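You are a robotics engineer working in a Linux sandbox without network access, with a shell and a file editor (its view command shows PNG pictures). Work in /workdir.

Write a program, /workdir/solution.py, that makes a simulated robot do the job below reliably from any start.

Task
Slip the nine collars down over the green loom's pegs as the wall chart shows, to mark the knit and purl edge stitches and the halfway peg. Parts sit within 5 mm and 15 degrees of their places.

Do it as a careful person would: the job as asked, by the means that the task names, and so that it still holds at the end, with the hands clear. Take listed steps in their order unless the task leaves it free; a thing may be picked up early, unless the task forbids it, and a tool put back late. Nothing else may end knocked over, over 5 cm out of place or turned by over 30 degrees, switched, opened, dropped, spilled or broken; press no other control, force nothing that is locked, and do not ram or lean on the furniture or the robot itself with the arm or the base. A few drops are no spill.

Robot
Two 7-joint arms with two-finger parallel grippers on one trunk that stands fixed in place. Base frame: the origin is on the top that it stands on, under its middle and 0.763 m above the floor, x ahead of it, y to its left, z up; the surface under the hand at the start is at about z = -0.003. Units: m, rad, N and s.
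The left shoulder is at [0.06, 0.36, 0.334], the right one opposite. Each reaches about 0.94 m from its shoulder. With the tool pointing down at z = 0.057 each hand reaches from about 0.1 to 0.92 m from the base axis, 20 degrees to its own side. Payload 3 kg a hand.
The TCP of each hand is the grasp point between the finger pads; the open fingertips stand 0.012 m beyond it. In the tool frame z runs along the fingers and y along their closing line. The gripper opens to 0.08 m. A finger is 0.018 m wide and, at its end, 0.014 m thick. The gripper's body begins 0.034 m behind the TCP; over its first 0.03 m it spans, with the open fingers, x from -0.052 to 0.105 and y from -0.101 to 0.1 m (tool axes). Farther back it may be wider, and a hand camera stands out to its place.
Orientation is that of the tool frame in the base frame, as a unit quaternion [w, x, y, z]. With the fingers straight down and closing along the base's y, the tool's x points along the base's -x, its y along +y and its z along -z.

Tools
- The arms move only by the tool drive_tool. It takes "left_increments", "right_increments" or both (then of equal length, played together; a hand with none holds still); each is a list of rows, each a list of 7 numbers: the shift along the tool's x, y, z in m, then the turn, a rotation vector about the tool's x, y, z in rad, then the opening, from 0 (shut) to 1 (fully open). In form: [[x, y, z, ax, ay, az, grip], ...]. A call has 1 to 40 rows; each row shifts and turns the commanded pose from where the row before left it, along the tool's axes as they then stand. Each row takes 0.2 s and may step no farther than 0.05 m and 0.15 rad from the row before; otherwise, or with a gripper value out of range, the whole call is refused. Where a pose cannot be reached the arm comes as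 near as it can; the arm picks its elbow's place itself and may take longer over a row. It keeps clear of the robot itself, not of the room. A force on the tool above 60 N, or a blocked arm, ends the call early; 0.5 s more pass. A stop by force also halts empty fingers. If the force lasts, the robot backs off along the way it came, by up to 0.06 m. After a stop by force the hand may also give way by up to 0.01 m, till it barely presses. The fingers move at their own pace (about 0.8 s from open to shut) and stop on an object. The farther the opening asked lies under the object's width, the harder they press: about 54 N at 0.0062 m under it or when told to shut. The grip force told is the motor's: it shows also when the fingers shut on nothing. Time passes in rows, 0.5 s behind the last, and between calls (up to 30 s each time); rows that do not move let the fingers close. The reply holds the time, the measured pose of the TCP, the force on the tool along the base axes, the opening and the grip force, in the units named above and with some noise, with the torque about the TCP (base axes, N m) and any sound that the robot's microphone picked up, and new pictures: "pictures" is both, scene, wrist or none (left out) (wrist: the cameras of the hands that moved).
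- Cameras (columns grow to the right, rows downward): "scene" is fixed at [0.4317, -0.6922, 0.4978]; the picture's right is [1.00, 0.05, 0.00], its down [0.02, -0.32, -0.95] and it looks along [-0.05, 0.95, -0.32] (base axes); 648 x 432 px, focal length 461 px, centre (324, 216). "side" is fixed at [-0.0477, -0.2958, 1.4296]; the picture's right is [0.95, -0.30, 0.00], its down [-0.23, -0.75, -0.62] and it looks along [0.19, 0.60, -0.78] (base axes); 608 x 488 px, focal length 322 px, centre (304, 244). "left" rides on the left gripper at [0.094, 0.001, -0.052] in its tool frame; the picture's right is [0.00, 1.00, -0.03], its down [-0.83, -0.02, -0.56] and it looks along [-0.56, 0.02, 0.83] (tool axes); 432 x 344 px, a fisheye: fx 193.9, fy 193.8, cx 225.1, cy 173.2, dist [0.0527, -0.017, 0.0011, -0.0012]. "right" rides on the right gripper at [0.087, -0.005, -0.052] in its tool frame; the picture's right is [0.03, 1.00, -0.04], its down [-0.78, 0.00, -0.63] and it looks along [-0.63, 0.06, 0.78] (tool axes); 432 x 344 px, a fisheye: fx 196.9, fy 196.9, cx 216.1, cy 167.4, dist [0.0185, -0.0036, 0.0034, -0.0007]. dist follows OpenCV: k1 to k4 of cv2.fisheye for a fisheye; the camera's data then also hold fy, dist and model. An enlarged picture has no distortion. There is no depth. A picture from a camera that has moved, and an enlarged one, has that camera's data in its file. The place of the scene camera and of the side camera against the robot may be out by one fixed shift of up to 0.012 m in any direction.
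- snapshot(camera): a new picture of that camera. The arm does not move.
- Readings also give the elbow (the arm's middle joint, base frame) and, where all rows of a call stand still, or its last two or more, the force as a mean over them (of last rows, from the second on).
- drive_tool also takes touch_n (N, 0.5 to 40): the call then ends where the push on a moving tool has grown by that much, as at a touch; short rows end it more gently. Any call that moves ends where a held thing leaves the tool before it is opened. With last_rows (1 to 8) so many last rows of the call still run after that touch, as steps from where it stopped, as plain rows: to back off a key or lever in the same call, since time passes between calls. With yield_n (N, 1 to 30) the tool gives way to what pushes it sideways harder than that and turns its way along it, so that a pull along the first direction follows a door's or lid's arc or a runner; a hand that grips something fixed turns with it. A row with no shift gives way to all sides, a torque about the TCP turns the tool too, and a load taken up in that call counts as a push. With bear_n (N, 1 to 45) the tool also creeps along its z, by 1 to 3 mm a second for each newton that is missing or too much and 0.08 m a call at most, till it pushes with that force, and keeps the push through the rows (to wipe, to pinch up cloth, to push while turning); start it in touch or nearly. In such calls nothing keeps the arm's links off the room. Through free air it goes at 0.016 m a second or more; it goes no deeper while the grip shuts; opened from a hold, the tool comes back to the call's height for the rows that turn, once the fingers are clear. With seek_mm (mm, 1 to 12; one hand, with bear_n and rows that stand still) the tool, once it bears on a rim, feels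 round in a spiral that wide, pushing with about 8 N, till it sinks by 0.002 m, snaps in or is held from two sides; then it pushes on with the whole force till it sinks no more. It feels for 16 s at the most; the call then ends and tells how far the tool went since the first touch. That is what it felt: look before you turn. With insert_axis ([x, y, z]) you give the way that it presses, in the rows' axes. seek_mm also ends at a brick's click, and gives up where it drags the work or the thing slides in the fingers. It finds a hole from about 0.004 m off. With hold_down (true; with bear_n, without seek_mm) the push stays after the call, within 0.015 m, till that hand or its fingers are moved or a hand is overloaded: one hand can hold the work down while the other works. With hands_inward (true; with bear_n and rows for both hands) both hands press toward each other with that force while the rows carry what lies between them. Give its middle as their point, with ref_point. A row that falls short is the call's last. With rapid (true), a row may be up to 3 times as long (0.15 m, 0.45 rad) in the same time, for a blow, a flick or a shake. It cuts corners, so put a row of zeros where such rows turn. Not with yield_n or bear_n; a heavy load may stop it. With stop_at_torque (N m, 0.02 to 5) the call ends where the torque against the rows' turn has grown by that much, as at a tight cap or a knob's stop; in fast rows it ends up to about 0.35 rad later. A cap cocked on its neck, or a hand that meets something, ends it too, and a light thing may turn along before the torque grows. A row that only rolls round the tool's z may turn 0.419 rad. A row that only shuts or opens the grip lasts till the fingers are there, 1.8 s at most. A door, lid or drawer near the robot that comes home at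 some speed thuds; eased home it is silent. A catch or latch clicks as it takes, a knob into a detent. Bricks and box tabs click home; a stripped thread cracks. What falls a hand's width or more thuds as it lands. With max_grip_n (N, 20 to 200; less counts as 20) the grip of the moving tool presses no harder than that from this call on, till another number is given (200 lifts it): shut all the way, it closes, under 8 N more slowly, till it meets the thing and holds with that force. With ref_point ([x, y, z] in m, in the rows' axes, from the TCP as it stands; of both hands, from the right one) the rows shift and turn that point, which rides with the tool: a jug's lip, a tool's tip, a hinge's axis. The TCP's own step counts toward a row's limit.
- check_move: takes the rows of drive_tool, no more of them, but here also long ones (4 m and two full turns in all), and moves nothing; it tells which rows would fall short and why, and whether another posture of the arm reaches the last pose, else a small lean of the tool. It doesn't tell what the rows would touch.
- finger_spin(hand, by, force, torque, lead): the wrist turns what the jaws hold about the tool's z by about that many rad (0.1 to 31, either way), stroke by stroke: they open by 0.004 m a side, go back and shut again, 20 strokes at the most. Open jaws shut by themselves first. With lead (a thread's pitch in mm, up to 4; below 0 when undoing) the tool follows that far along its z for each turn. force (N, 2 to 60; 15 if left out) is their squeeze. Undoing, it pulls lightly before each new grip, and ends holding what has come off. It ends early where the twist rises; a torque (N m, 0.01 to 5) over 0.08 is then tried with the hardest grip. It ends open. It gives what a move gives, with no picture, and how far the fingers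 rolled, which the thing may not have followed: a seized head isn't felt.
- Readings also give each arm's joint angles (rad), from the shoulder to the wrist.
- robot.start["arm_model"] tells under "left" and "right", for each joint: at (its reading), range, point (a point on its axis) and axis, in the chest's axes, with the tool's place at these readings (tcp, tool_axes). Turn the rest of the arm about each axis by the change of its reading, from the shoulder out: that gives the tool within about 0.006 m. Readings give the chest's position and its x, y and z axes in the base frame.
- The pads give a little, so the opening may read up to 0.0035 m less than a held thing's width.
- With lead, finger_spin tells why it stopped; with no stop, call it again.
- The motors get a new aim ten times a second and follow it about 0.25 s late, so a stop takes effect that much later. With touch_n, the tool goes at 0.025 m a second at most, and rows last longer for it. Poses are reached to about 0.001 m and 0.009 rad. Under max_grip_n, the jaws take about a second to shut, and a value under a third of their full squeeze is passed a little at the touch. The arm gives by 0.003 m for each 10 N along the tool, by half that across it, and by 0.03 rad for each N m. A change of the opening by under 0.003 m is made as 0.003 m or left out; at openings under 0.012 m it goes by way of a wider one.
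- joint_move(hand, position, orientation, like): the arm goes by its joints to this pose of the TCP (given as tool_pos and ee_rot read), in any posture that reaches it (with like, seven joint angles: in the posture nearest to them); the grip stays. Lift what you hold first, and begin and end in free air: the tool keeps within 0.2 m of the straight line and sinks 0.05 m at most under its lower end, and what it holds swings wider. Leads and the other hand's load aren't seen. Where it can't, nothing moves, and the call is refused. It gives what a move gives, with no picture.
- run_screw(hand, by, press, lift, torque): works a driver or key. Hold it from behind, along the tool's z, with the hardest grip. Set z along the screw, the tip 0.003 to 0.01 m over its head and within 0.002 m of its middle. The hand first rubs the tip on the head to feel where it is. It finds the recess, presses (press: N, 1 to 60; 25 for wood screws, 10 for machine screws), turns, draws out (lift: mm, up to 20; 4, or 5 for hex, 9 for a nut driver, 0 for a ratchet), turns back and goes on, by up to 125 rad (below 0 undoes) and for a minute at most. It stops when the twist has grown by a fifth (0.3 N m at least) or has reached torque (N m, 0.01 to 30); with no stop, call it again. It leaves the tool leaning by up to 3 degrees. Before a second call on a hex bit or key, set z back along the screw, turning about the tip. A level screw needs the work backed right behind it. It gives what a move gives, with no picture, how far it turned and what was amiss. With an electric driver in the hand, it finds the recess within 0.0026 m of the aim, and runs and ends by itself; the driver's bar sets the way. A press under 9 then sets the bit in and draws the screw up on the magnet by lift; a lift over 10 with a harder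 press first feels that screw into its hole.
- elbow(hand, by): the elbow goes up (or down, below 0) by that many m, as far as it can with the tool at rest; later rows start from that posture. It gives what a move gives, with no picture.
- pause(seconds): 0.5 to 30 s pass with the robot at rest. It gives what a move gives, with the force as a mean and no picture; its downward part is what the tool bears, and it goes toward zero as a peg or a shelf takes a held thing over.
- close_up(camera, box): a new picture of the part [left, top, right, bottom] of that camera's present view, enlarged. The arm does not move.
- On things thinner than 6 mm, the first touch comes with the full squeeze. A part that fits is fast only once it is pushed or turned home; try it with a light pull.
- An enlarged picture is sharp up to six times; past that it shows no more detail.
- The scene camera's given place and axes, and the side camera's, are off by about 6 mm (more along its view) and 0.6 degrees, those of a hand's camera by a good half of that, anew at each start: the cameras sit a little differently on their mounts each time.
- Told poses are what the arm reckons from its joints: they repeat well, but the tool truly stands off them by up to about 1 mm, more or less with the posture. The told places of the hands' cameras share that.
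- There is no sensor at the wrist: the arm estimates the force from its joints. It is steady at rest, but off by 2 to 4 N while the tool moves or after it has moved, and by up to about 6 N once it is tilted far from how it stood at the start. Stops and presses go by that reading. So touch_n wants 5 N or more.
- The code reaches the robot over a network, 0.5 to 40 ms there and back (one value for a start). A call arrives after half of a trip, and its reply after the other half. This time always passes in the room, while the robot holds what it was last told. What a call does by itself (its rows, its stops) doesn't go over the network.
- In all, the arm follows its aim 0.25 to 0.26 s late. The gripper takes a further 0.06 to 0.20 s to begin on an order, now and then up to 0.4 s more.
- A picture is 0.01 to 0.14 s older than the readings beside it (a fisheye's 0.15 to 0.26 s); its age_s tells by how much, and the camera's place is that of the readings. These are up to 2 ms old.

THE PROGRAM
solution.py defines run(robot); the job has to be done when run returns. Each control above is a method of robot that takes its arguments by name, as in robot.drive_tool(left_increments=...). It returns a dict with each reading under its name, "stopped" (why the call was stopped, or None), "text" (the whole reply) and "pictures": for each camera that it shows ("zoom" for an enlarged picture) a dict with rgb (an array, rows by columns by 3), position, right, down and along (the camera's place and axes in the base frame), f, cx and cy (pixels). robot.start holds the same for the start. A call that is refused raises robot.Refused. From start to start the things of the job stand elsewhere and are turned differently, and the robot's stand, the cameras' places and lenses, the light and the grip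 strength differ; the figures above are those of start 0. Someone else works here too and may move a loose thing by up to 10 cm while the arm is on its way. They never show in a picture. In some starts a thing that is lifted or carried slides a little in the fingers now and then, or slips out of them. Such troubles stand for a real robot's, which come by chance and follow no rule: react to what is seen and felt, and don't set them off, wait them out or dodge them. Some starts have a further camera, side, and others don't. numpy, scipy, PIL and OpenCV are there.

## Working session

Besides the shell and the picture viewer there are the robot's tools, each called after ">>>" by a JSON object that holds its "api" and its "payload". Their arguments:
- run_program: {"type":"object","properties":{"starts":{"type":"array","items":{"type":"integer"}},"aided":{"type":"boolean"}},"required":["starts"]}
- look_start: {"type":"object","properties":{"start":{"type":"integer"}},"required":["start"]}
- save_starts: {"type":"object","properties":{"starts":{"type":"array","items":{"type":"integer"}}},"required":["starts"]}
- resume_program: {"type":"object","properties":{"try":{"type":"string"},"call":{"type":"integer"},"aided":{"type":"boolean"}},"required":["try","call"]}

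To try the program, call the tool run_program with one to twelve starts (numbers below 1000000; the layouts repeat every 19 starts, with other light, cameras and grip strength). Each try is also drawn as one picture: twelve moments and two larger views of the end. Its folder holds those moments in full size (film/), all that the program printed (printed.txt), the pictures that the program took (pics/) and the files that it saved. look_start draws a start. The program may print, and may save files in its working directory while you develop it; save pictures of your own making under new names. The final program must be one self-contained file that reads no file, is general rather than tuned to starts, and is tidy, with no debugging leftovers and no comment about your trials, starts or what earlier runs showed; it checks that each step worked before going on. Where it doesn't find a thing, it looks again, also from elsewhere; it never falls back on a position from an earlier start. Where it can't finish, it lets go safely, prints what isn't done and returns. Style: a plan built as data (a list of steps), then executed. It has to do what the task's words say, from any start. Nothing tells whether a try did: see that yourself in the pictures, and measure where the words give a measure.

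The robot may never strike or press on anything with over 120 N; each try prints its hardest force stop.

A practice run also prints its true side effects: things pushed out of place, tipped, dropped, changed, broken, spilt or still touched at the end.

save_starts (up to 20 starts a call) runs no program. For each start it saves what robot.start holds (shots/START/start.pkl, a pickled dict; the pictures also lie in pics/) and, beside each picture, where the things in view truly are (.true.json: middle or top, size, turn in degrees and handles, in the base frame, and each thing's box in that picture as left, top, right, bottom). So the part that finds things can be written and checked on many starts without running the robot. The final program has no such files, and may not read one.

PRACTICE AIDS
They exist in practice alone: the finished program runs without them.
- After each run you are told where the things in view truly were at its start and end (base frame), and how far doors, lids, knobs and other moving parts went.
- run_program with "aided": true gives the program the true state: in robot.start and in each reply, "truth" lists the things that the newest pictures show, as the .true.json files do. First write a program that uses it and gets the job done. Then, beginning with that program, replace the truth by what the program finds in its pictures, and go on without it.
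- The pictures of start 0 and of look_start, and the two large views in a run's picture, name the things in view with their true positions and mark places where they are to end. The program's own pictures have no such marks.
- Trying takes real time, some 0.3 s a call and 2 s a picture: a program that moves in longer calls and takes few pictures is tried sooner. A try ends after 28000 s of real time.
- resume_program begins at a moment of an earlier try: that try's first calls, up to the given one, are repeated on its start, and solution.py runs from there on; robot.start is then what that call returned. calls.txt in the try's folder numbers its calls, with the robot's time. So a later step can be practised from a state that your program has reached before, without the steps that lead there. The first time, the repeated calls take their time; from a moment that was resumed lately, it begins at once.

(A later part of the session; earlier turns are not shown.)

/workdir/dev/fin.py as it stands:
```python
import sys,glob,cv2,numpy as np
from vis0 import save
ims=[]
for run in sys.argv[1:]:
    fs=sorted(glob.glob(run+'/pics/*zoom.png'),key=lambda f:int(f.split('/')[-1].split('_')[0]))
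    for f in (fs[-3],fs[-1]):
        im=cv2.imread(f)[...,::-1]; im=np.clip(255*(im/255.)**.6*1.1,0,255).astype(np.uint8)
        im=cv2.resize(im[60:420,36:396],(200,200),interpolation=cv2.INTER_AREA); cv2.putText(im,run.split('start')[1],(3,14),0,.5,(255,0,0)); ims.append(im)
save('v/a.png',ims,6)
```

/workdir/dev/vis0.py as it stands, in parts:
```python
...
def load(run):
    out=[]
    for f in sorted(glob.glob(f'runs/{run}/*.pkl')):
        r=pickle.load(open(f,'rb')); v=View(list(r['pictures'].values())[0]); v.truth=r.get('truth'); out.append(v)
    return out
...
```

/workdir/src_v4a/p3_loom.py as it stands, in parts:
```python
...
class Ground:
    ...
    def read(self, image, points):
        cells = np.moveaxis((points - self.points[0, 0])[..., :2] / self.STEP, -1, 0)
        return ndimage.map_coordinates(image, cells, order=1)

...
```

View /workdir/v/a.png

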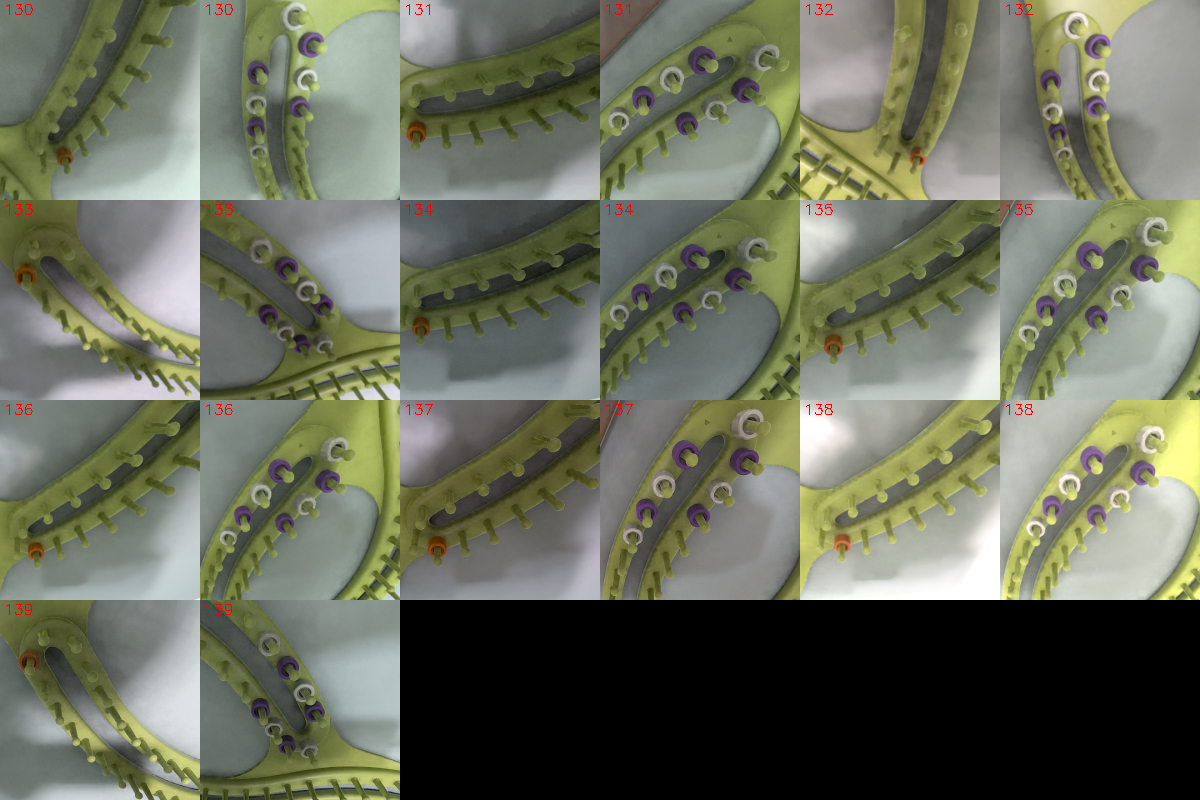

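>>> {"api": "run_program", "payload": {"starts": [140,141,142,143,144,145,146,147,148,149]}}

```text
start 140: the program ran to its end; ended at 423 s after 369 calls; force stops 0; side effects: none; picture: runs/061_start140/film.png
truly, at the start (base frame, m): serpentine knitting loom middle [0.352, 0.186, 0.013], turned -87.0 degrees; knit peg collar middle [0.227, 0.13, 0.012], turned -97.0 degrees; purl peg collar middle [0.26, 0.031, 0.012], turned 153.0 degrees; knit peg collar middle [0.242, 0.016, 0.012], turned -95.0 degrees; purl peg collar middle [0.181, 0.125, 0.001], turned 98.0 degrees; knit peg collar middle [0.228, 0.043, 0.012], turned -179.0 degrees; purl peg collar middle [0.182, 0.151, 0.001], turned 32.0 degrees; knit peg collar middle [0.265, 0.091, 0.012], turned 155.0 degrees; purl peg collar middle [0.227, 0.097, 0.012], turned -146.0 degrees; halfway peg collar middle [0.236, 0.071, 0.012], turned -100.0 degrees; loom hook middle [0.258, 0.549, 0.002], turned -1.0 degrees; yarn needle middle [0.244, 0.586, -0.001], turned 9.0 degrees; row counter middle [0.223, 0.617, 0.004], turned -107.0 degrees; count key middle [0.215, 0.626, 0.013], slid to -0.0 (shut 0.0, open 0.001); reset key middle [0.198, 0.613, 0.013], slid to -0.0 (shut 0.0, open 0.001); bead jar lid middle [0.7, -0.075, 0.086], turned -95.0 degrees
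truly, at the end (base frame, m): serpentine knitting loom middle [0.351, 0.183, 0.013], turned -86.0 degrees; knit peg collar middle [0.33, 0.13, 0.011], turned -134.0 degrees; purl peg collar middle [0.305, 0.098, 0.013], turned -145.0 degrees; knit peg collar middle [0.331, 0.096, 0.011], turned 13.0 degrees; purl peg collar middle [0.331, 0.113, 0.011], turned -175.0 degrees; knit peg collar middle [0.305, 0.115, 0.011], turned -130.0 degrees; purl peg collar middle [0.31, 0.064, 0.011], turned 11.0 degrees; knit peg collar middle [0.307, 0.082, 0.011], turned -83.0 degrees; purl peg collar middle [0.319, 0.141, 0.011], turned -133.0 degrees; halfway peg collar middle [0.398, 0.233, 0.011], turned -35.0 degrees; crochet hook middle [0.583, 0.057, 0.0], turned -86.0 degrees; crochet hook middle [0.617, 0.074, 0.001], turned -91.0 degrees; collar stand middle [0.24, 0.075, 0.008], turned -84.0 degrees; pencil middle [0.65, 0.247, 0.001], turned 0.0 degrees; hook pot middle [0.712, 0.159, 0.046], turned -78.0 degrees; lamp remote middle [0.489, -0.127, 0.003], turned -96.0 degrees
truly, parts that move: count key slides from 0 (shut) to 1 (open) mm: -0 at the start, -0 to -0 on the way, -0 at the end; reset key slides from 0 (shut) to 1 (open) mm: -0 at the start, -0 to -0 on the way, -0 at the end; lamp key slides from 0 (shut) to 1 (open) mm: -0 at the start, -0 to -0 on the way, -0 at the end; spot key slides from 0 (shut) to 1 (open) mm: -0 at the start, -0 to -0 on the way, -0 at the end
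All nine collars are down on their pegs.

start 141: the program ran to its end; ended at 462 s after 386 calls; force stops 0; side effects: none; picture: runs/061_start141/film.png
truly, at the start (base frame, m): serpentine knitting loom middle [0.38, 0.098, 0.007], turned -91.0 degrees; purl peg collar middle [0.23, -0.107, 0.006], turned -89.0 degrees; bead jar lid middle [0.653, -0.223, 0.079], turned -95.0 degrees; lamp key middle [0.48, -0.23, 0.003], slid to -0.0 (shut 0.0, open 0.001); lamp remote middle [0.483, -0.227, -0.004], turned -142.0 degrees; spot key middle [0.463, -0.244, 0.003], slid to -0.0 (shut 0.0, open 0.001); bead jar middle [0.653, -0.223, 0.037], turned -95.0 degrees; crochet hook middle [0.545, -0.05, -0.007], turned -86.0 degrees; crochet hook middle [0.609, -0.054, -0.006], turned -87.0 degrees; hook pot middle [0.674, 0.001, 0.038], turned -77.0 degrees; notions dish middle [0.71, -0.107, 0.007], turned -84.0 degrees; leftover yarn middle [0.603, -0.368, 0.009]; coil stitch marker middle [0.326, 0.016, 0.002], turned -91.0 degrees; ring stitch marker middle [0.283, -0.267, -0.009], turned 28.0 degrees; pattern sheet middle [0.637, 0.236, -0.01], its own corners [[0.558, 0.337, -0.01], [0.569, 0.128, -0.009], [0.717, 0.135, -0.01], [0.705, 0.345, -0.01]], 100% lying open; pencil middle [0.652, 0.071, -0.006], turned 17.0 degrees
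truly, at the end (base frame, m): serpentine knitting loom middle [0.381, 0.097, 0.007], turned -91.0 degrees; knit peg collar middle [0.327, 0.031, 0.005], turned -71.0 degrees; purl peg collar middle [0.328, -0.02, 0.005], turned 142.0 degrees; knit peg collar middle [0.354, 0.011, 0.005], turned 136.0 degrees; purl peg collar middle [0.327, 0.015, 0.007], turned 136.0 degrees; knit peg collar middle [0.327, -0.003, 0.005], turned -163.0 degrees; purl peg collar middle [0.344, 0.057, 0.005], turned 53.0 degrees; knit peg collar middle [0.355, 0.045, 0.005], turned 20.0 degrees; purl peg collar middle [0.355, 0.028, 0.005], turned -88.0 degrees; crochet hook middle [0.545, -0.05, -0.007], turned -86.0 degrees; pencil middle [0.652, 0.071, -0.006], turned 17.0 degrees; pattern sheet middle [0.637, 0.236, -0.01], its own corners [[0.558, 0.337, -0.01], [0.569, 0.128, -0.009], [0.717, 0.135, -0.01], [0.705, 0.345, -0.01]], 100% lying open; crochet hook middle [0.609, -0.054, -0.006], turned -87.0 degrees; hook pot middle [0.674, 0.001, 0.038], turned -77.0 degrees; collar stand middle [0.207, -0.036, 0.001], turned -89.0 degrees; loom hook middle [0.271, 0.421, -0.004], turned 41.0 degrees
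truly, parts that move: lamp key slides from 0 (shut) to 1 (open) mm: -0 at the start, -0 to -0 on the way, -0 at the end; spot key slides from 0 (shut) to 1 (open) mm: -0 at the start, -0 to -0 on the way, -0 at the end; reset key slides from 0 (shut) to 1 (open) mm: -0 at the start, -0 to -0 on the way, -0 at the end; count key slides from 0 (shut) to 1 (open) mm: -0 at the start, -0 to -0 on the way, -0 at the end
All nine collars are down on their pegs.

start 142: the program ran to its end; ended at 444 s after 375 calls; force stops 0; side effects: none; picture: runs/061_start142/film.png
truly, at the start (base frame, m): serpentine knitting loom middle [0.334, 0.245, 0.009], turned -81.0 degrees; knit peg collar middle [0.201, 0.142, 0.008], turned -63.0 degrees; purl peg collar middle [0.254, 0.071, 0.008], turned 17.0 degrees; knit peg collar middle [0.232, 0.145, 0.008], turned 128.0 degrees; purl peg collar middle [0.206, 0.054, 0.008], turned 156.0 degrees; knit peg collar middle [0.216, 0.079, 0.008], turned 124.0 degrees; purl peg collar middle [0.247, 0.105, 0.008], turned 112.0 degrees; knit peg collar middle [0.191, 0.199, 0.008], turned 121.0 degrees; halfway peg collar middle [0.19, 0.115, 0.008], turned 48.0 degrees; bead jar lid middle [0.719, 0.003, 0.08], turned -82.0 degrees; bead jar middle [0.719, 0.003, 0.037], turned -82.0 degrees; crochet hook middle [0.623, 0.177, -0.005], turned -92.0 degrees; crochet hook middle [0.569, 0.191, -0.006], turned -82.0 degrees; notions dish middle [0.721, 0.123, 0.008], turned -81.0 degrees; hook pot middle [0.692, 0.242, 0.042], turned -78.0 degrees; lamp key middle [0.472, -0.054, 0.004], slid to -0.0 (shut 0.0, open 0.001)
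truly, at the end (base frame, m): serpentine knitting loom middle [0.333, 0.243, 0.009], turned -81.0 degrees; knit peg collar middle [0.32, 0.146, 0.007], turned -54.0 degrees; purl peg collar middle [0.3, 0.108, 0.007], turned 19.0 degrees; knit peg collar middle [0.288, 0.164, 0.007], turned 160.0 degrees; purl peg collar middle [0.318, 0.163, 0.007], turned -133.0 degrees; knit peg collar middle [0.315, 0.182, 0.007], turned 125.0 degrees; purl peg collar middle [0.302, 0.193, 0.007], turned 116.0 degrees; knit peg collar middle [0.293, 0.126, 0.007], turned 134.0 degrees; purl peg collar middle [0.29, 0.145, 0.009], turned -122.0 degrees; halfway peg collar middle [0.38, 0.303, 0.007], turned 83.0 degrees; crochet hook middle [0.569, 0.191, -0.006], turned -82.0 degrees; lamp remote middle [0.475, -0.049, -0.003], turned -132.0 degrees; spot key middle [0.458, -0.07, 0.004], slid to -0.0 (shut 0.0, open 0.001); crochet hook middle [0.623, 0.177, -0.005], turned -92.0 degrees; collar stand middle [0.219, 0.125, 0.003], turned -77.0 degrees; pencil middle [0.598, 0.315, -0.005], turned 11.0 degrees
truly, parts that move: lamp key slides from 0 (shut) to 1 (open) mm: -0 at the start, -0 to -0 on the way, -0 at the end; spot key slides from 0 (shut) to 1 (open) mm: -0 at the start, -0 to -0 on the way, -0 at the end
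All nine collars are down on their pegs.

start 143: the program ran to its end; ended at 402 s after 369 calls; force stops 0; side effects: none; picture: runs/061_start143/film.png
truly, at the start (base frame, m): serpentine knitting loom middle [0.364, 0.027, 0.014], turned -79.0 degrees; knit peg collar middle [0.247, -0.023, 0.013], turned 172.0 degrees; purl peg collar middle [0.247, -0.058, 0.013], turned 85.0 degrees; knit peg collar middle [0.275, -0.054, 0.013], turned 94.0 degrees; purl peg collar middle [0.217, -0.175, 0.0], turned 119.0 degrees; knit peg collar middle [0.253, -0.138, 0.013], turned 146.0 degrees; purl peg collar middle [0.279, -0.123, 0.013], turned 5.0 degrees; knit peg collar middle [0.254, -0.089, 0.013], turned -27.0 degrees; purl peg collar middle [0.262, -0.168, 0.013], turned -39.0 degrees; halfway peg collar middle [0.284, -0.153, 0.013], turned 8.0 degrees; knitted swatch middle [0.402, -0.44, 0.0], its own corners [[0.282, -0.368, 0.0], [0.322, -0.55, 0.001], [0.515, -0.509, 0.0], [0.475, -0.326, 0.0]], 100% lying open; yarn cake middle [0.649, -0.591, 0.025], turned 157.0 degrees; leftover yarn middle [0.685, -0.372, 0.014]; ring stitch marker middle [0.357, -0.317, -0.004], turned -35.0 degrees; hook pot middle [0.727, 0.073, 0.047], turned -116.0 degrees; yarn scale middle [0.411, -0.655, 0.004], turned -87.0 degrees
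truly, at the end (base frame, m): serpentine knitting loom middle [0.364, 0.026, 0.014], turned -79.0 degrees; knit peg collar middle [0.321, -0.055, 0.012], turned 109.0 degrees; purl peg collar middle [0.334, -0.111, 0.012], turned 28.0 degrees; knit peg collar middle [0.353, -0.073, 0.012], turned 102.0 degrees; purl peg collar middle [0.323, -0.074, 0.014], turned 66.0 degrees; knit peg collar middle [0.347, -0.035, 0.011], turned 156.0 degrees; purl peg collar middle [0.351, -0.055, 0.012], turned 20.0 degrees; knit peg collar middle [0.328, -0.093, 0.012], turned -79.0 degrees; purl peg collar middle [0.333, -0.025, 0.011], turned -41.0 degrees; halfway peg collar middle [0.409, 0.089, 0.011], turned -39.0 degrees; crochet hook middle [0.555, -0.005, -0.002], turned -61.0 degrees; pencil middle [0.616, 0.105, -0.001], turned 21.0 degrees; pattern sheet middle [0.61, 0.249, -0.004], its own corners [[0.511, 0.33, -0.004], [0.567, 0.128, -0.004], [0.71, 0.167, -0.004], [0.653, 0.37, -0.004]], 100% lying open; hook pot middle [0.727, 0.073, 0.047], turned -116.0 degrees; collar stand middle [0.259, -0.094, 0.008], turned -84.0 degrees; crochet hook middle [0.66, -0.095, 0.0], turned -101.0 degrees
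All nine collars are down on their pegs.

start 144: the program ran to its end; ended at 419 s after 366 calls; force stops 0; side effects: none; picture: runs/061_start144/film.png
truly, at the start (base frame, m): serpentine knitting loom middle [0.348, 0.147, 0.013], turned -88.0 degrees; bead jar lid middle [0.685, -0.145, 0.085], turned -138.0 degrees; bead jar middle [0.685, -0.145, 0.042], turned -138.0 degrees; pattern sheet middle [0.633, 0.33, -0.004], its own corners [[0.548, 0.426, -0.004], [0.571, 0.217, -0.004], [0.718, 0.234, -0.004], [0.695, 0.443, -0.004]], 100% lying open; lamp key middle [0.447, -0.199, 0.009], slid to -0.0 (shut 0.0, open 0.001); spot key middle [0.449, -0.221, 0.009], slid to -0.0 (shut 0.0, open 0.001); lamp remote middle [0.446, -0.194, 0.002], turned -85.0 degrees; crochet hook middle [0.637, 0.007, 0.0], turned -82.0 degrees; leftover yarn middle [0.654, -0.303, 0.014]; crochet hook middle [0.576, 0.041, -0.001], turned -83.0 degrees; notions dish middle [0.718, -0.017, 0.013], turned -88.0 degrees; pencil middle [0.639, 0.202, 0.0], turned 3.0 degrees; hook pot middle [0.69, 0.117, 0.047], turned -83.0 degrees; ring stitch marker middle [0.291, -0.179, -0.003], turned 14.0 degrees; loom hook middle [0.253, 0.508, 0.001], turned 18.0 degrees; row counter middle [0.28, 0.612, 0.003], turned -141.0 degrees
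truly, at the end (base frame, m): serpentine knitting loom middle [0.35, 0.146, 0.013], turned -87.0 degrees; knit peg collar middle [0.326, 0.09, 0.011], turned 55.0 degrees; purl peg collar middle [0.314, 0.102, 0.011], turned 5.0 degrees; knit peg collar middle [0.301, 0.038, 0.011], turned -154.0 degrees; purl peg collar middle [0.304, 0.02, 0.011], turned 29.0 degrees; knit peg collar middle [0.299, 0.074, 0.011], turned 95.0 degrees; purl peg collar middle [0.327, 0.071, 0.011], turned 171.0 degrees; knit peg collar middle [0.327, 0.054, 0.011], turned -40.0 degrees; purl peg collar middle [0.299, 0.056, 0.013], turned -88.0 degrees; halfway peg collar middle [0.401, 0.199, 0.011], turned -107.0 degrees; crochet hook middle [0.576, 0.041, -0.001], turned -83.0 degrees; pencil middle [0.639, 0.202, 0.0], turned 3.0 degrees; crochet hook middle [0.637, 0.007, 0.0], turned -82.0 degrees; hook pot middle [0.69, 0.117, 0.047], turned -83.0 degrees; collar stand middle [0.213, 0.018, 0.007], turned -89.0 degrees; pattern sheet middle [0.633, 0.33, -0.004], its own corners [[0.548, 0.426, -0.004], [0.571, 0.217, -0.004], [0.718, 0.234, -0.004], [0.695, 0.443, -0.004]], 100% lying open
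truly, parts that move: lamp key slides from 0 (shut) to 1 (open) mm: -0 at the start, -0 to -0 on the way, -0 at the end; spot key slides from 0 (shut) to 1 (open) mm: -0 at the start, -0 to -0 on the way, -0 at the end; winder spindle turns from 0 (shut) to 360 (open) degrees: 0 at the start, 0 to 0 on the way, 0 at the end; count key slides from 0 (shut) to 1 (open) mm: -0 at the start, -0 to -0 on the way, -0 at the end
All nine collars are down on their pegs.

start 145: the program ran to its end; ended at 412 s after 368 calls; force stops 0; side effects: none; picture: runs/061_start145/film.png
truly, at the start (base frame, m): serpentine knitting loom middle [0.351, 0.044, 0.016], turned -93.0 degrees; bead jar lid middle [0.692, -0.275, 0.088], turned -54.0 degrees; bead jar middle [0.692, -0.275, 0.046], turned -54.0 degrees; notions dish middle [0.725, -0.159, 0.015], turned -139.0 degrees; crochet hook middle [0.603, -0.096, 0.003], turned -97.0 degrees; pattern sheet middle [0.651, 0.2, -0.001], its own corners [[0.575, 0.303, -0.001], [0.579, 0.093, -0.001], [0.727, 0.097, -0.001], [0.723, 0.307, -0.001]], 100% lying open; crochet hook middle [0.568, -0.106, 0.002], turned -97.0 degrees; hook pot middle [0.684, -0.027, 0.047], turned -95.0 degrees; leftover yarn middle [0.622, -0.434, 0.018]; lamp key middle [0.446, -0.307, 0.012], slid to -0.0 (shut 0.0, open 0.001); lamp remote middle [0.446, -0.302, 0.005], turned -96.0 degrees; spot key middle [0.444, -0.329, 0.012], slid to -0.0 (shut 0.0, open 0.001); pencil middle [0.661, 0.048, 0.003], turned -3.0 degrees; winder spindle middle [0.628, -0.595, 0.079], turned to 0.0 degrees (shut 0.0, open 360.0)
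truly, at the end (base frame, m): serpentine knitting loom middle [0.35, 0.042, 0.016], turned -93.0 degrees; knit peg collar middle [0.323, -0.01, 0.014], turned 42.0 degrees; purl peg collar middle [0.312, 0.003, 0.014], turned -164.0 degrees; knit peg collar middle [0.32, -0.045, 0.014], turned 99.0 degrees; purl peg collar middle [0.293, -0.075, 0.014], turned -135.0 degrees; knit peg collar middle [0.293, -0.057, 0.014], turned -131.0 degrees; purl peg collar middle [0.322, -0.027, 0.014], turned 141.0 degrees; knit peg collar middle [0.294, -0.021, 0.014], turned -146.0 degrees; purl peg collar middle [0.292, -0.039, 0.016], turned 172.0 degrees; pencil middle [0.661, 0.048, 0.003], turned -3.0 degrees; pattern sheet middle [0.651, 0.2, -0.001], its own corners [[0.575, 0.303, -0.001], [0.579, 0.093, -0.001], [0.727, 0.097, -0.001], [0.723, 0.307, -0.001]], 100% lying open; crochet hook middle [0.568, -0.106, 0.002], turned -97.0 degrees; hook pot middle [0.684, -0.027, 0.047], turned -95.0 degrees; crochet hook middle [0.603, -0.096, 0.003], turned -97.0 degrees; collar stand middle [0.223, -0.057, 0.01], turned -87.0 degrees; loom hook middle [0.297, 0.407, 0.005], turned -21.0 degrees
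truly, parts that move: lamp key slides from 0 (shut) to 1 (open) mm: -0 at the start, -0 to -0 on the way, -0 at the end; spot key slides from 0 (shut) to 1 (open) mm: -0 at the start, -0 to -0 on the way, -0 at the end; winder spindle turns from 0 (shut) to 360 (open) degrees: 0 at the start, 0 to 0 on the way, 0 at the end
All nine collars are down on their pegs.

start 146: the program ran to its end; ended at 410 s after 374 calls; force stops 0; side effects: none; picture: runs/061_start146/film.png
truly, at the start (base frame, m): serpentine knitting loom middle [0.394, 0.033, 0.012], turned -97.0 degrees; knit peg collar middle [0.236, 0.013, 0.01], turned 81.0 degrees; purl peg collar middle [0.276, -0.025, 0.01], turned -48.0 degrees; knit peg collar middle [0.241, -0.037, 0.01], turned -169.0 degrees; purl peg collar middle [0.261, -0.052, 0.01], turned 55.0 degrees; knit peg collar middle [0.254, -0.116, 0.01], turned -80.0 degrees; purl peg collar middle [0.214, -0.056, 0.01], turned -176.0 degrees; knit peg collar middle [0.22, -0.138, 0.01], turned 34.0 degrees; purl peg collar middle [0.229, -0.086, 0.01], turned -23.0 degrees; halfway peg collar middle [0.258, -0.084, 0.01], turned 157.0 degrees; bead jar lid middle [0.683, -0.318, 0.083], turned -137.0 degrees; pattern sheet middle [0.707, 0.165, -0.006], its own corners [[0.639, 0.274, -0.006], [0.627, 0.064, -0.006], [0.774, 0.055, -0.006], [0.787, 0.265, -0.006]], 100% lying open; lamp remote middle [0.495, -0.276, 0.0], turned -139.0 degrees; bead jar middle [0.683, -0.318, 0.041], turned -137.0 degrees; crochet hook middle [0.637, -0.149, -0.002], turned -101.0 degrees; crochet hook middle [0.59, -0.114, -0.003], turned -101.0 degrees
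truly, at the end (base frame, m): serpentine knitting loom middle [0.394, 0.033, 0.012], turned -98.0 degrees; knit peg collar middle [0.328, -0.063, 0.009], turned 100.0 degrees; purl peg collar middle [0.328, -0.081, 0.009], turned -87.0 degrees; knit peg collar middle [0.362, -0.017, 0.009], turned 131.0 degrees; purl peg collar middle [0.328, -0.045, 0.011], turned 52.0 degrees; knit peg collar middle [0.332, -0.027, 0.009], turned -85.0 degrees; purl peg collar middle [0.359, -0.036, 0.009], turned 132.0 degrees; knit peg collar middle [0.356, -0.053, 0.009], turned 42.0 degrees; purl peg collar middle [0.352, -0.004, 0.009], turned 38.0 degrees; halfway peg collar middle [0.453, 0.074, 0.009], turned 83.0 degrees; pencil middle [0.688, 0.012, -0.002], turned -1.0 degrees; collar stand middle [0.243, -0.066, 0.006], turned -97.0 degrees; crochet hook middle [0.59, -0.114, -0.003], turned -101.0 degrees; pattern sheet middle [0.707, 0.165, -0.006], its own corners [[0.639, 0.274, -0.006], [0.627, 0.064, -0.006], [0.774, 0.055, -0.006], [0.787, 0.265, -0.006]], 100% lying open; loom hook middle [0.353, 0.397, 0.0], turned -25.0 degrees; crochet hook middle [0.637, -0.149, -0.002], turned -101.0 degrees
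truly, parts that move: reset key slides from 0 (shut) to 1 (open) mm: -0 at the start, -0 to -0 on the way, -0 at the end; count key slides from 0 (shut) to 1 (open) mm: -0 at the start, -0 to -0 on the way, -0 at the end
All nine collars are down on their pegs.

start 147: the program ran to its end; ended at 838 s after 682 calls; force stops 0; side effects: none; picture: runs/061_start147/film.png
truly, at the start (base frame, m): serpentine knitting loom middle [0.434, 0.25, 0.015], turned -103.0 degrees; knit peg collar middle [0.231, 0.163, 0.002], turned 83.0 degrees; purl peg collar middle [0.297, 0.121, 0.013], turned -53.0 degrees; knit peg collar middle [0.31, 0.177, 0.013], turned -31.0 degrees; purl peg collar middle [0.321, 0.219, 0.013], turned 22.0 degrees; knit peg collar middle [0.269, 0.125, 0.013], turned -136.0 degrees; purl peg collar middle [0.23, 0.087, 0.002], turned 8.0 degrees; knit peg collar middle [0.282, 0.219, 0.013], turned 171.0 degrees; purl peg collar middle [0.249, 0.233, 0.002], turned 128.0 degrees; halfway peg collar middle [0.276, 0.19, 0.013], turned -180.0 degrees; bead jar lid middle [0.695, -0.136, 0.088], turned -105.0 degrees; loom hook middle [0.441, 0.601, 0.004], turned -18.0 degrees; lamp key middle [0.517, -0.097, 0.011], slid to -0.0 (shut 0.0, open 0.001); crochet hook middle [0.617, 0.079, 0.002], turned -99.0 degrees; lamp remote middle [0.522, -0.095, 0.005], turned -167.0 degrees; spot key middle [0.496, -0.102, 0.011], slid to -0.0 (shut 0.0, open 0.001)
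truly, at the end (base frame, m): serpentine knitting loom middle [0.435, 0.249, 0.015], turned -103.0 degrees; knit peg collar middle [0.401, 0.205, 0.012], turned 121.0 degrees; purl peg collar middle [0.368, 0.184, 0.014], turned -77.0 degrees; knit peg collar middle [0.366, 0.167, 0.013], turned 33.0 degrees; purl peg collar middle [0.393, 0.219, 0.012], turned 34.0 degrees; knit peg collar middle [0.393, 0.174, 0.013], turned -148.0 degrees; purl peg collar middle [0.363, 0.15, 0.013], turned -7.0 degrees; knit peg collar middle [0.373, 0.199, 0.013], turned -146.0 degrees; purl peg collar middle [0.396, 0.19, 0.013], turned 121.0 degrees; halfway peg collar middle [0.493, 0.282, 0.012], turned 147.0 degrees; collar stand middle [0.292, 0.188, 0.009], turned -100.0 degrees; crochet hook middle [0.617, 0.079, 0.002], turned -99.0 degrees; spot key middle [0.496, -0.102, 0.011], slid to -0.0 (shut 0.0, open 0.001); lamp key middle [0.517, -0.097, 0.011], slid to -0.0 (shut 0.0, open 0.001); crochet hook middle [0.656, 0.066, 0.003], turned -107.0 degrees; lamp remote middle [0.522, -0.095, 0.005], turned -167.0 degrees
truly, parts that move: lamp key slides from 0 (shut) to 1 (open) mm: -0 at the start, -0 to -0 on the way, -0 at the end; spot key slides from 0 (shut) to 1 (open) mm: -0 at the start, -0 to -0 on the way, -0 at the end; winder crank turns from 0 (shut) to 360 (open) degrees: 0 at the start, 0 to 0 on the way, 0 at the end
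Setback (purl collar on peg 2): the fingers do not feel the collar
Setback (knit collar on peg 3): the collar has moved between the fingers
Setback (purl collar on peg 135): the fingers do not feel the collar
All nine collars are down on their pegs.

start 148: the program ran to its end; ended at 401 s after 372 calls; force stops 0; side effects: none; picture: runs/061_start148/film.png
truly, at the start (base frame, m): serpentine knitting loom middle [0.41, 0.062, 0.016], turned -100.0 degrees; purl peg collar middle [0.276, -0.029, 0.015], turned 5.0 degrees; knit peg collar middle [0.261, -0.057, 0.015], turned -16.0 degrees; purl peg collar middle [0.257, -0.084, 0.015], turned -17.0 degrees; halfway peg collar middle [0.28, 0.021, 0.015], turned -54.0 degrees; bead jar lid middle [0.71, -0.309, 0.087], turned -87.0 degrees; lamp key middle [0.51, -0.228, 0.011], slid to -0.0 (shut 0.0, open 0.001); spot key middle [0.495, -0.244, 0.011], slid to -0.0 (shut 0.0, open 0.001); lamp remote middle [0.513, -0.223, 0.004], turned -133.0 degrees; bead jar middle [0.71, -0.309, 0.045], turned -87.0 degrees; crochet hook middle [0.619, -0.152, 0.002], turned -125.0 degrees; notions dish middle [0.693, -0.179, 0.014], turned -68.0 degrees; crochet hook middle [0.561, -0.076, 0.001], turned -100.0 degrees; leftover yarn middle [0.566, -0.459, 0.017]; hook pot middle [0.721, -0.062, 0.049], turned -128.0 degrees; pattern sheet middle [0.698, 0.18, -0.002], its own corners [[0.629, 0.289, -0.002], [0.618, 0.08, -0.001], [0.766, 0.072, -0.002], [0.777, 0.281, -0.002]], 100% lying open
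truly, at the end (base frame, m): serpentine knitting loom middle [0.411, 0.062, 0.016], turned -99.0 degrees; knit peg collar middle [0.347, 0.004, 0.013], turned -96.0 degrees; purl peg collar middle [0.374, -0.005, 0.013], turned 166.0 degrees; knit peg collar middle [0.341, -0.032, 0.013], turned -7.0 degrees; purl peg collar middle [0.367, 0.027, 0.013], turned 82.0 degrees; knit peg collar middle [0.377, 0.013, 0.013], turned -4.0 degrees; purl peg collar middle [0.343, -0.013, 0.015], turned -16.0 degrees; knit peg collar middle [0.371, -0.022, 0.013], turned 63.0 degrees; purl peg collar middle [0.34, -0.049, 0.013], turned -131.0 degrees; crochet hook middle [0.561, -0.076, 0.001], turned -100.0 degrees; collar stand middle [0.251, -0.047, 0.01], turned -101.0 degrees; pattern sheet middle [0.698, 0.18, -0.002], its own corners [[0.629, 0.289, -0.002], [0.618, 0.08, -0.001], [0.766, 0.072, -0.002], [0.777, 0.281, -0.002]], 100% lying open; pencil middle [0.694, 0.021, 0.002], turned 16.0 degrees; loom hook middle [0.349, 0.399, 0.003], turned 32.0 degrees; hook pot middle [0.721, -0.062, 0.049], turned -128.0 degrees; crochet hook middle [0.619, -0.152, 0.002], turned -125.0 degrees
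truly, parts that move: lamp key slides from 0 (shut) to 1 (open) mm: -0 at the start, -0 to -0 on the way, -0 at the end; spot key slides from 0 (shut) to 1 (open) mm: -0 at the start, -0 to -0 on the way, -0 at the end
All nine collars are down on their pegs.

start 149: the program ran to its end; ended at 399 s after 375 calls; force stops 0; side effects: none; picture: runs/061_start149/film.png
truly, at the start (base frame, m): serpentine knitting loom middle [0.416, 0.029, 0.012], turned -96.0 degrees; knit peg collar middle [0.242, -0.026, 0.011], turned 166.0 degrees; purl peg collar middle [0.238, -0.05, 0.011], turned 119.0 degrees; knit peg collar middle [0.206, -0.067, 0.0], turned -14.0 degrees; purl peg collar middle [0.252, -0.083, 0.011], turned -173.0 degrees; knit peg collar middle [0.248, -0.142, 0.011], turned -143.0 degrees; knit peg collar middle [0.276, -0.037, 0.011], turned -128.0 degrees; purl peg collar middle [0.239, -0.11, 0.011], turned 22.0 degrees; halfway peg collar middle [0.279, -0.113, 0.011], turned 142.0 degrees; pattern sheet middle [0.702, 0.152, -0.004], its own corners [[0.634, 0.26, -0.004], [0.624, 0.05, -0.004], [0.771, 0.043, -0.004], [0.781, 0.253, -0.004]], 100% lying open; lamp key middle [0.51, -0.297, 0.009], slid to -0.0 (shut 0.0, open 0.001); spot key middle [0.515, -0.318, 0.009], slid to -0.0 (shut 0.0, open 0.001); lamp remote middle [0.508, -0.292, 0.002], turned -78.0 degrees; pencil middle [0.688, -0.026, 0.0], turned 9.0 degrees; bead jar lid middle [0.697, -0.313, 0.085], turned -96.0 degrees; hook pot middle [0.714, -0.094, 0.042], turned -119.0 degrees
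truly, at the end (base frame, m): serpentine knitting loom middle [0.418, 0.029, 0.012], turned -96.0 degrees; knit peg collar middle [0.385, -0.051, 0.01], turned 142.0 degrees; purl peg collar middle [0.359, -0.078, 0.01], turned 119.0 degrees; knit peg collar middle [0.362, -0.028, 0.01], turned -75.0 degrees; purl peg collar middle [0.379, -0.007, 0.01], turned 151.0 degrees; knit peg collar middle [0.359, -0.061, 0.01], turned 177.0 degrees; purl peg collar middle [0.359, -0.045, 0.012], turned -22.0 degrees; knit peg collar middle [0.389, -0.019, 0.01], turned 178.0 degrees; purl peg collar middle [0.387, -0.035, 0.01], turned 25.0 degrees; halfway peg collar middle [0.471, 0.07, 0.01], turned 107.0 degrees; pattern sheet middle [0.702, 0.152, -0.004], its own corners [[0.634, 0.26, -0.004], [0.624, 0.05, -0.004], [0.771, 0.043, -0.004], [0.781, 0.253, -0.004]], 100% lying open; collar stand middle [0.253, -0.08, 0.007], turned -89.0 degrees; loom hook middle [0.368, 0.384, 0.002], turned -15.0 degrees; pencil middle [0.688, -0.026, 0.0], turned 9.0 degrees; crochet hook middle [0.571, -0.159, -0.001], turned -85.0 degrees; crochet hook middle [0.634, -0.14, 0.0], turned -101.0 degrees
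truly, parts that move: lamp key slides from 0 (shut) to 1 (open) mm: -0 at the start, -0 to -0 on the way, -0 at the end; spot key slides from 0 (shut) to 1 (open) mm: -0 at the start, -0 to -0 on the way, -0 at the end
All nine collars are down on their pegs.
```

View /workdir/runs/060_start138/film.png

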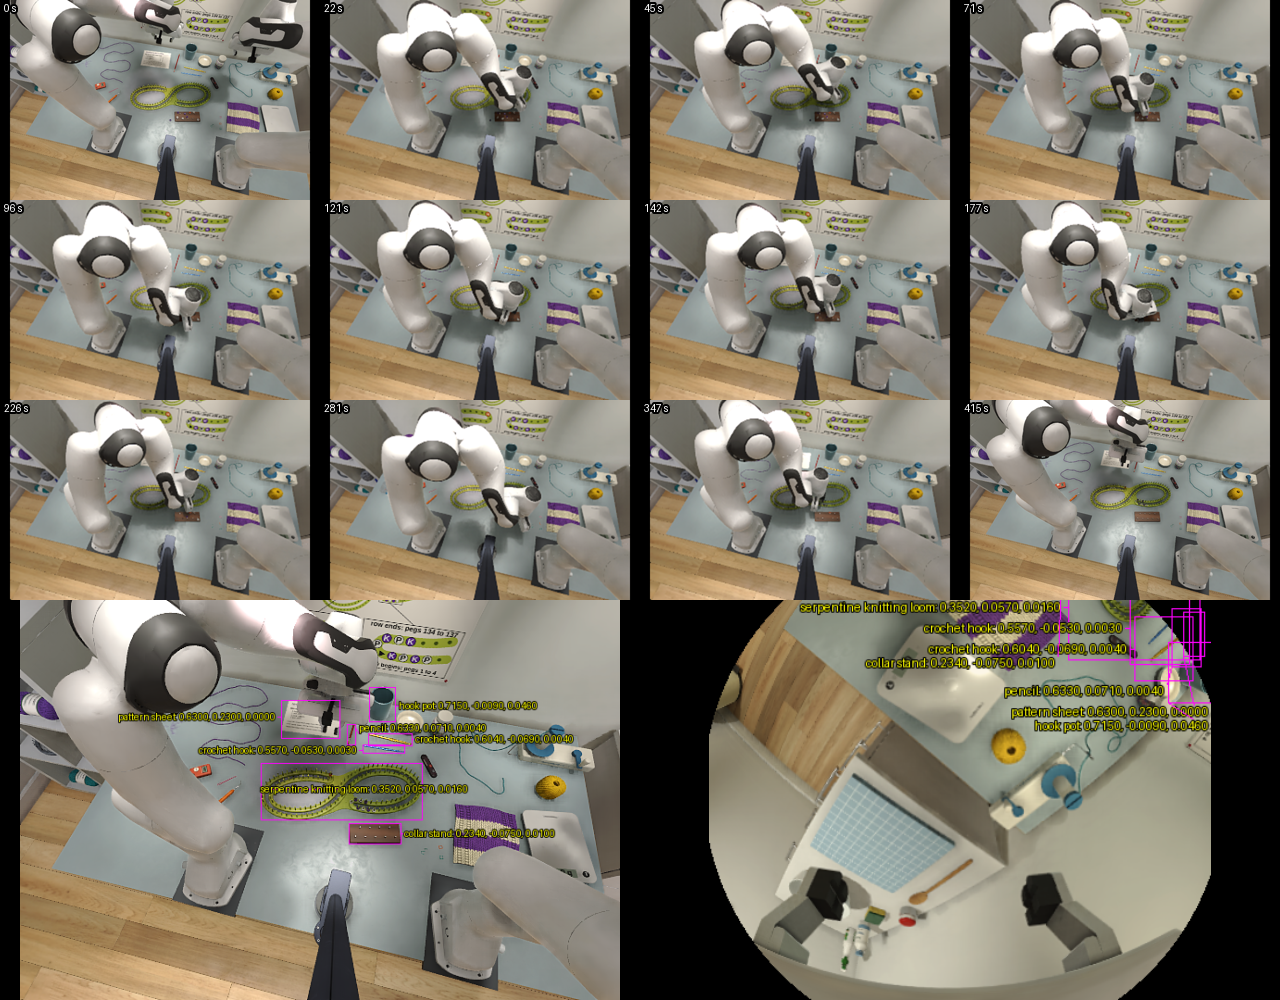

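```bash
cd /workdir && python3 dev/fin.py runs/061* && cp v/a.png v/fin61.png && ls runs/060_start138/film && python3 - <<'E'
import glob,cv2,numpy as np
ims=[]
for r in sorted(glob.glob('runs/06[01]_*')):
    fs=sorted(glob.glob(r+'/film/*'))
    im=cv2.imread(fs[5]); 
    if not ims: print(im.shape,fs[5])
    h,w=im.shape[:2]
    c=cv2.resize(im[:int(h*.3),int(w*.35):int(w*.85)],(330,124),interpolation=cv2.INTER_CUBIC)
    cv2.putText(c,r.split('start')[1],(3,118),0,.5,(0,0,255)); ims.append(c)
cv2.imwrite('v/charts20.png',np.vstack([np.hstack(ims[i:i+4]) for i in range(0,20,4)]))
E
```

```text
00_0s.png
01_22s.png
02_45s.png
03_71s.png
04_96s.png
05_121s.png
06_142s.png
07_177s.png
08_226s.png
09_281s.png
10_347s.png
11_415s.png
(400, 640, 3) runs/060_start130/film/05_137s.png
```

View /workdir/v/fin61.png

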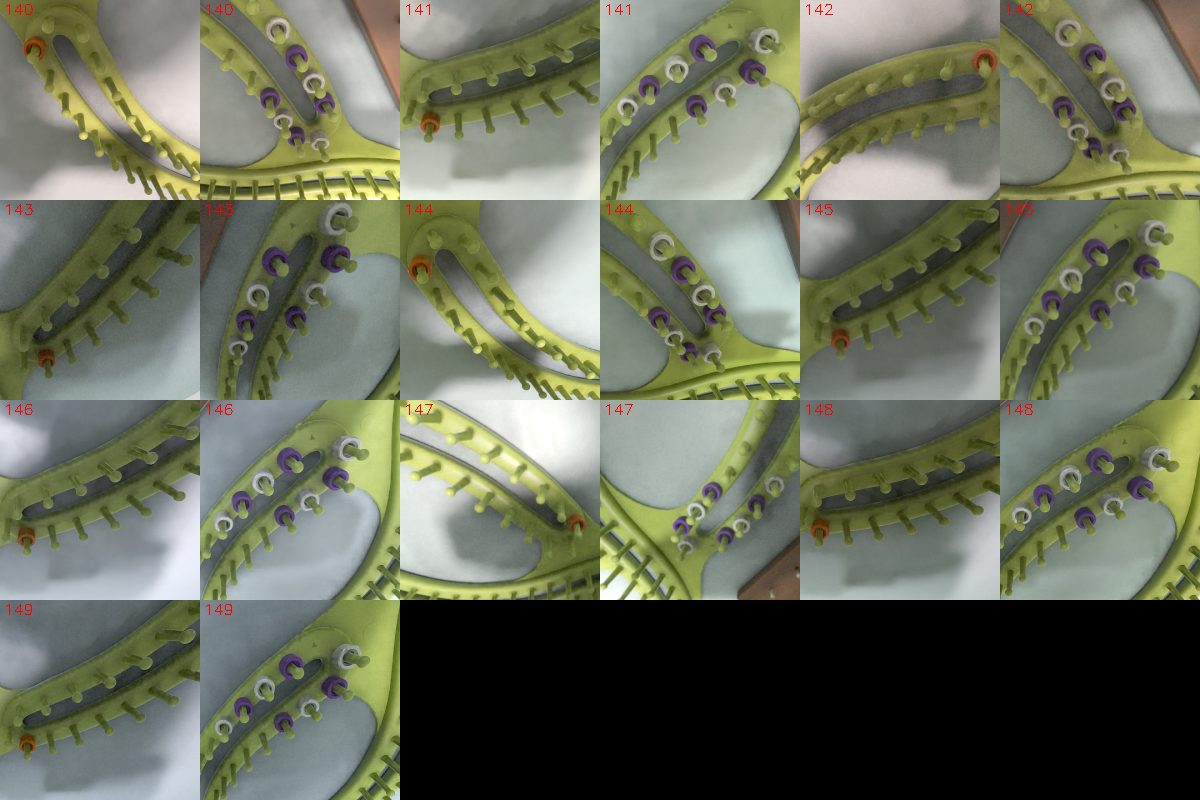

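View /workdir/v/charts20.png

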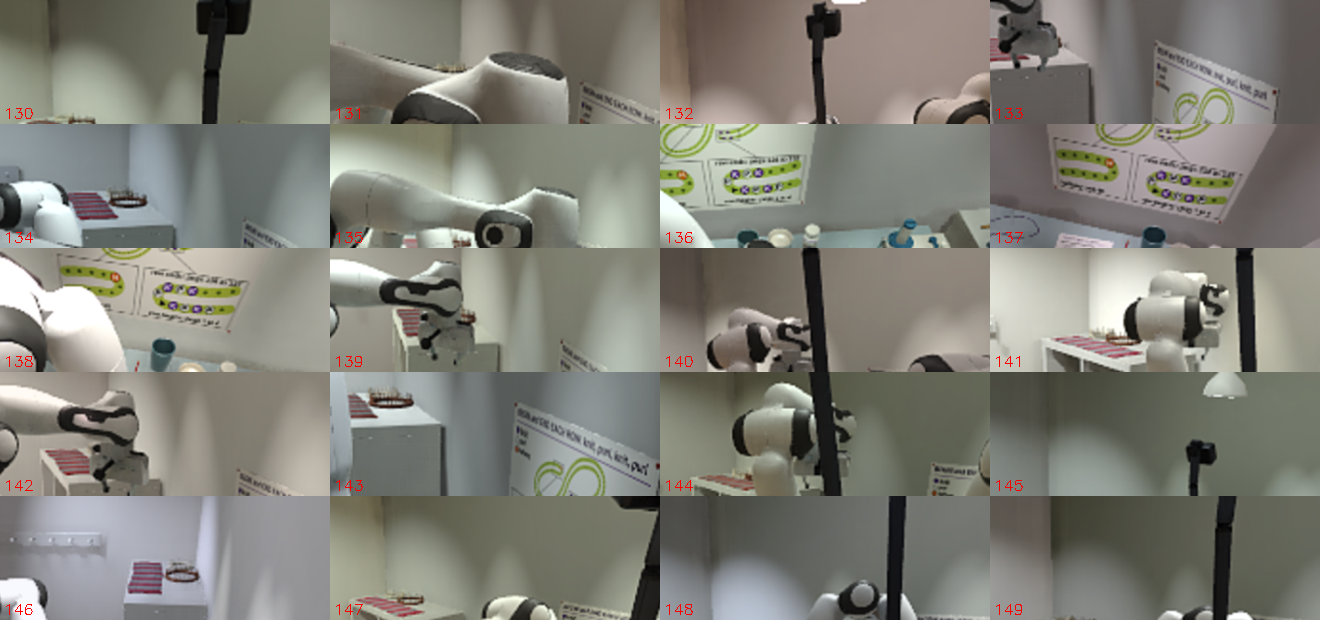

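```bash
cd /workdir && ls runs/060_start138/pics | head -12; ls shots/3/pics; python3 - <<'E'
import glob,cv2,numpy as np,json
r='runs/060_start138'
fs=sorted(f for f in glob.glob(r+'/pics/*.png') if 'zoom' not in f)
print(fs)
print(open(fs[0][:-4]+'.json').read()[:600])
ims=[cv2.resize(cv2.imread(f),(432,344)) for f in fs[:4]]
cv2.imwrite('v/b.png',np.hstack(ims))
E
```

```text
000_left.json
000_left.png
000_right.json
000_right.png
000_scene.json
000_scene.png
000_side.json
000_side.png
006_zoom.json
006_zoom.png
007_zoom.json
007_zoom.png
000_left.json
000_left.png
000_left.true.json
000_right.json
000_right.png
000_right.true.json
000_scene.json
000_scene.png
000_scene.true.json
000_side.json
000_side.png
000_side.true.json
['runs/060_start138/pics/000_left.png', 'runs/060_start138/pics/000_right.png', 'runs/060_start138/pics/000_scene.png', 'runs/060_start138/pics/000_side.png', 'runs/060_start138/pics/010_left.png']
{"position": [0.4699, 0.1645, 0.3191], "right": [-0.0293, 0.9991, 0.0311], "down": [0.7777, 0.0032, 0.6286], "along": [0.628, 0.0425, -0.777], "f": 202.3, "cx": 214.5, "cy": 167.3, "fy": 202.2, "dist": [0.0215, -0.0073, 0.0011, -0.001], "model": "fisheye", "age_s": 0.206}
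```

View /workdir/v/b.png

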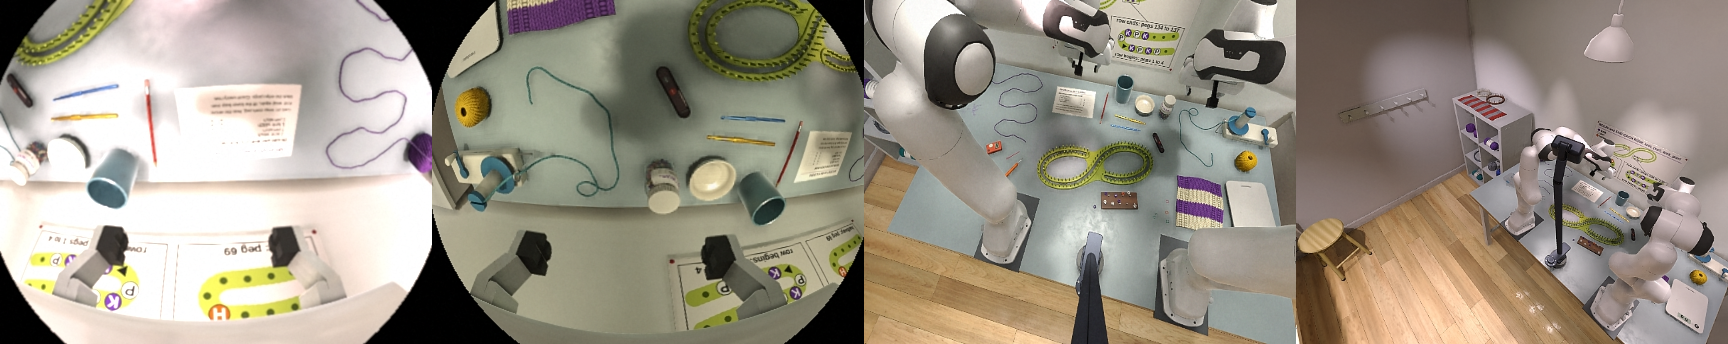

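```bash
cd /workdir && python3 - <<'E'
import glob,cv2,numpy as np,json
L={130:(.416,.029,-96),131:(.345,.077,-82),132:(.351,.087,-82),133:(.339,.183,-81),134:(.416,.113,-90),135:(.354,.109,-84),136:(.376,.052,-87),137:(.313,.097,-88),138:(.35,.056,-89),139:(.328,.224,-86),140:(.352,.186,-87),141:(.38,.098,-91),142:(.334,.245,-81),143:(.364,.027,-79),144:(.348,.147,-88),145:(.351,.044,-93),146:(.394,.033,-97),147:(.434,.25,-103),148:(.41,.062,-100),149:(.416,.029,-96)}
ims=[]
for r in sorted(glob.glob('runs/06[01]_*')):
    n=int(r.split('start')[1]); x,y,a=L[n]; a=np.radians(a+90)
    f=np.array([np.cos(a),np.sin(a),0]); l=np.array([-np.sin(a),np.cos(a),0])
    u,v=np.meshgrid(np.linspace(.36,-.3,264),np.linspace(.5,.03,188))
    P=np.array([x,y,0])+.47*f+u[...,None]*l+v[...,None]*np.array([0,0,1])
    best=None
    for c in ('scene','side'):
        try: j=json.load(open(f'{r}/pics/000_{c}.json'))
        except FileNotFoundError: continue
        q=(P-j['position'])@np.array([j['right'],j['down'],j['along']]).T
        m=(q[...,:2]/q[...,2:]*j['f']+[j['cx'],j['cy']]).astype(np.float32)
        im=cv2.remap(cv2.imread(f'{r}/pics/000_{c}.png'),m[...,0],m[...,1],cv2.INTER_CUBIC)
        g=((im[90:,:,1].astype(int)-im[90:,:,0])>50).sum()
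        if best is None or g>best[0]: best=g,im
    im=best[1]; im=np.clip(im*(235/np.percentile(im,95)),0,255).astype(np.uint8)
    cv2.putText(im,str(n),(3,14),0,.5,(0,0,255)); ims.append(im)
cv2.imwrite('v/charts20.png',np.vstack([np.hstack(ims[i:i+5]) for i in range(0,20,5)]))
E
```

```text
(no output)
```

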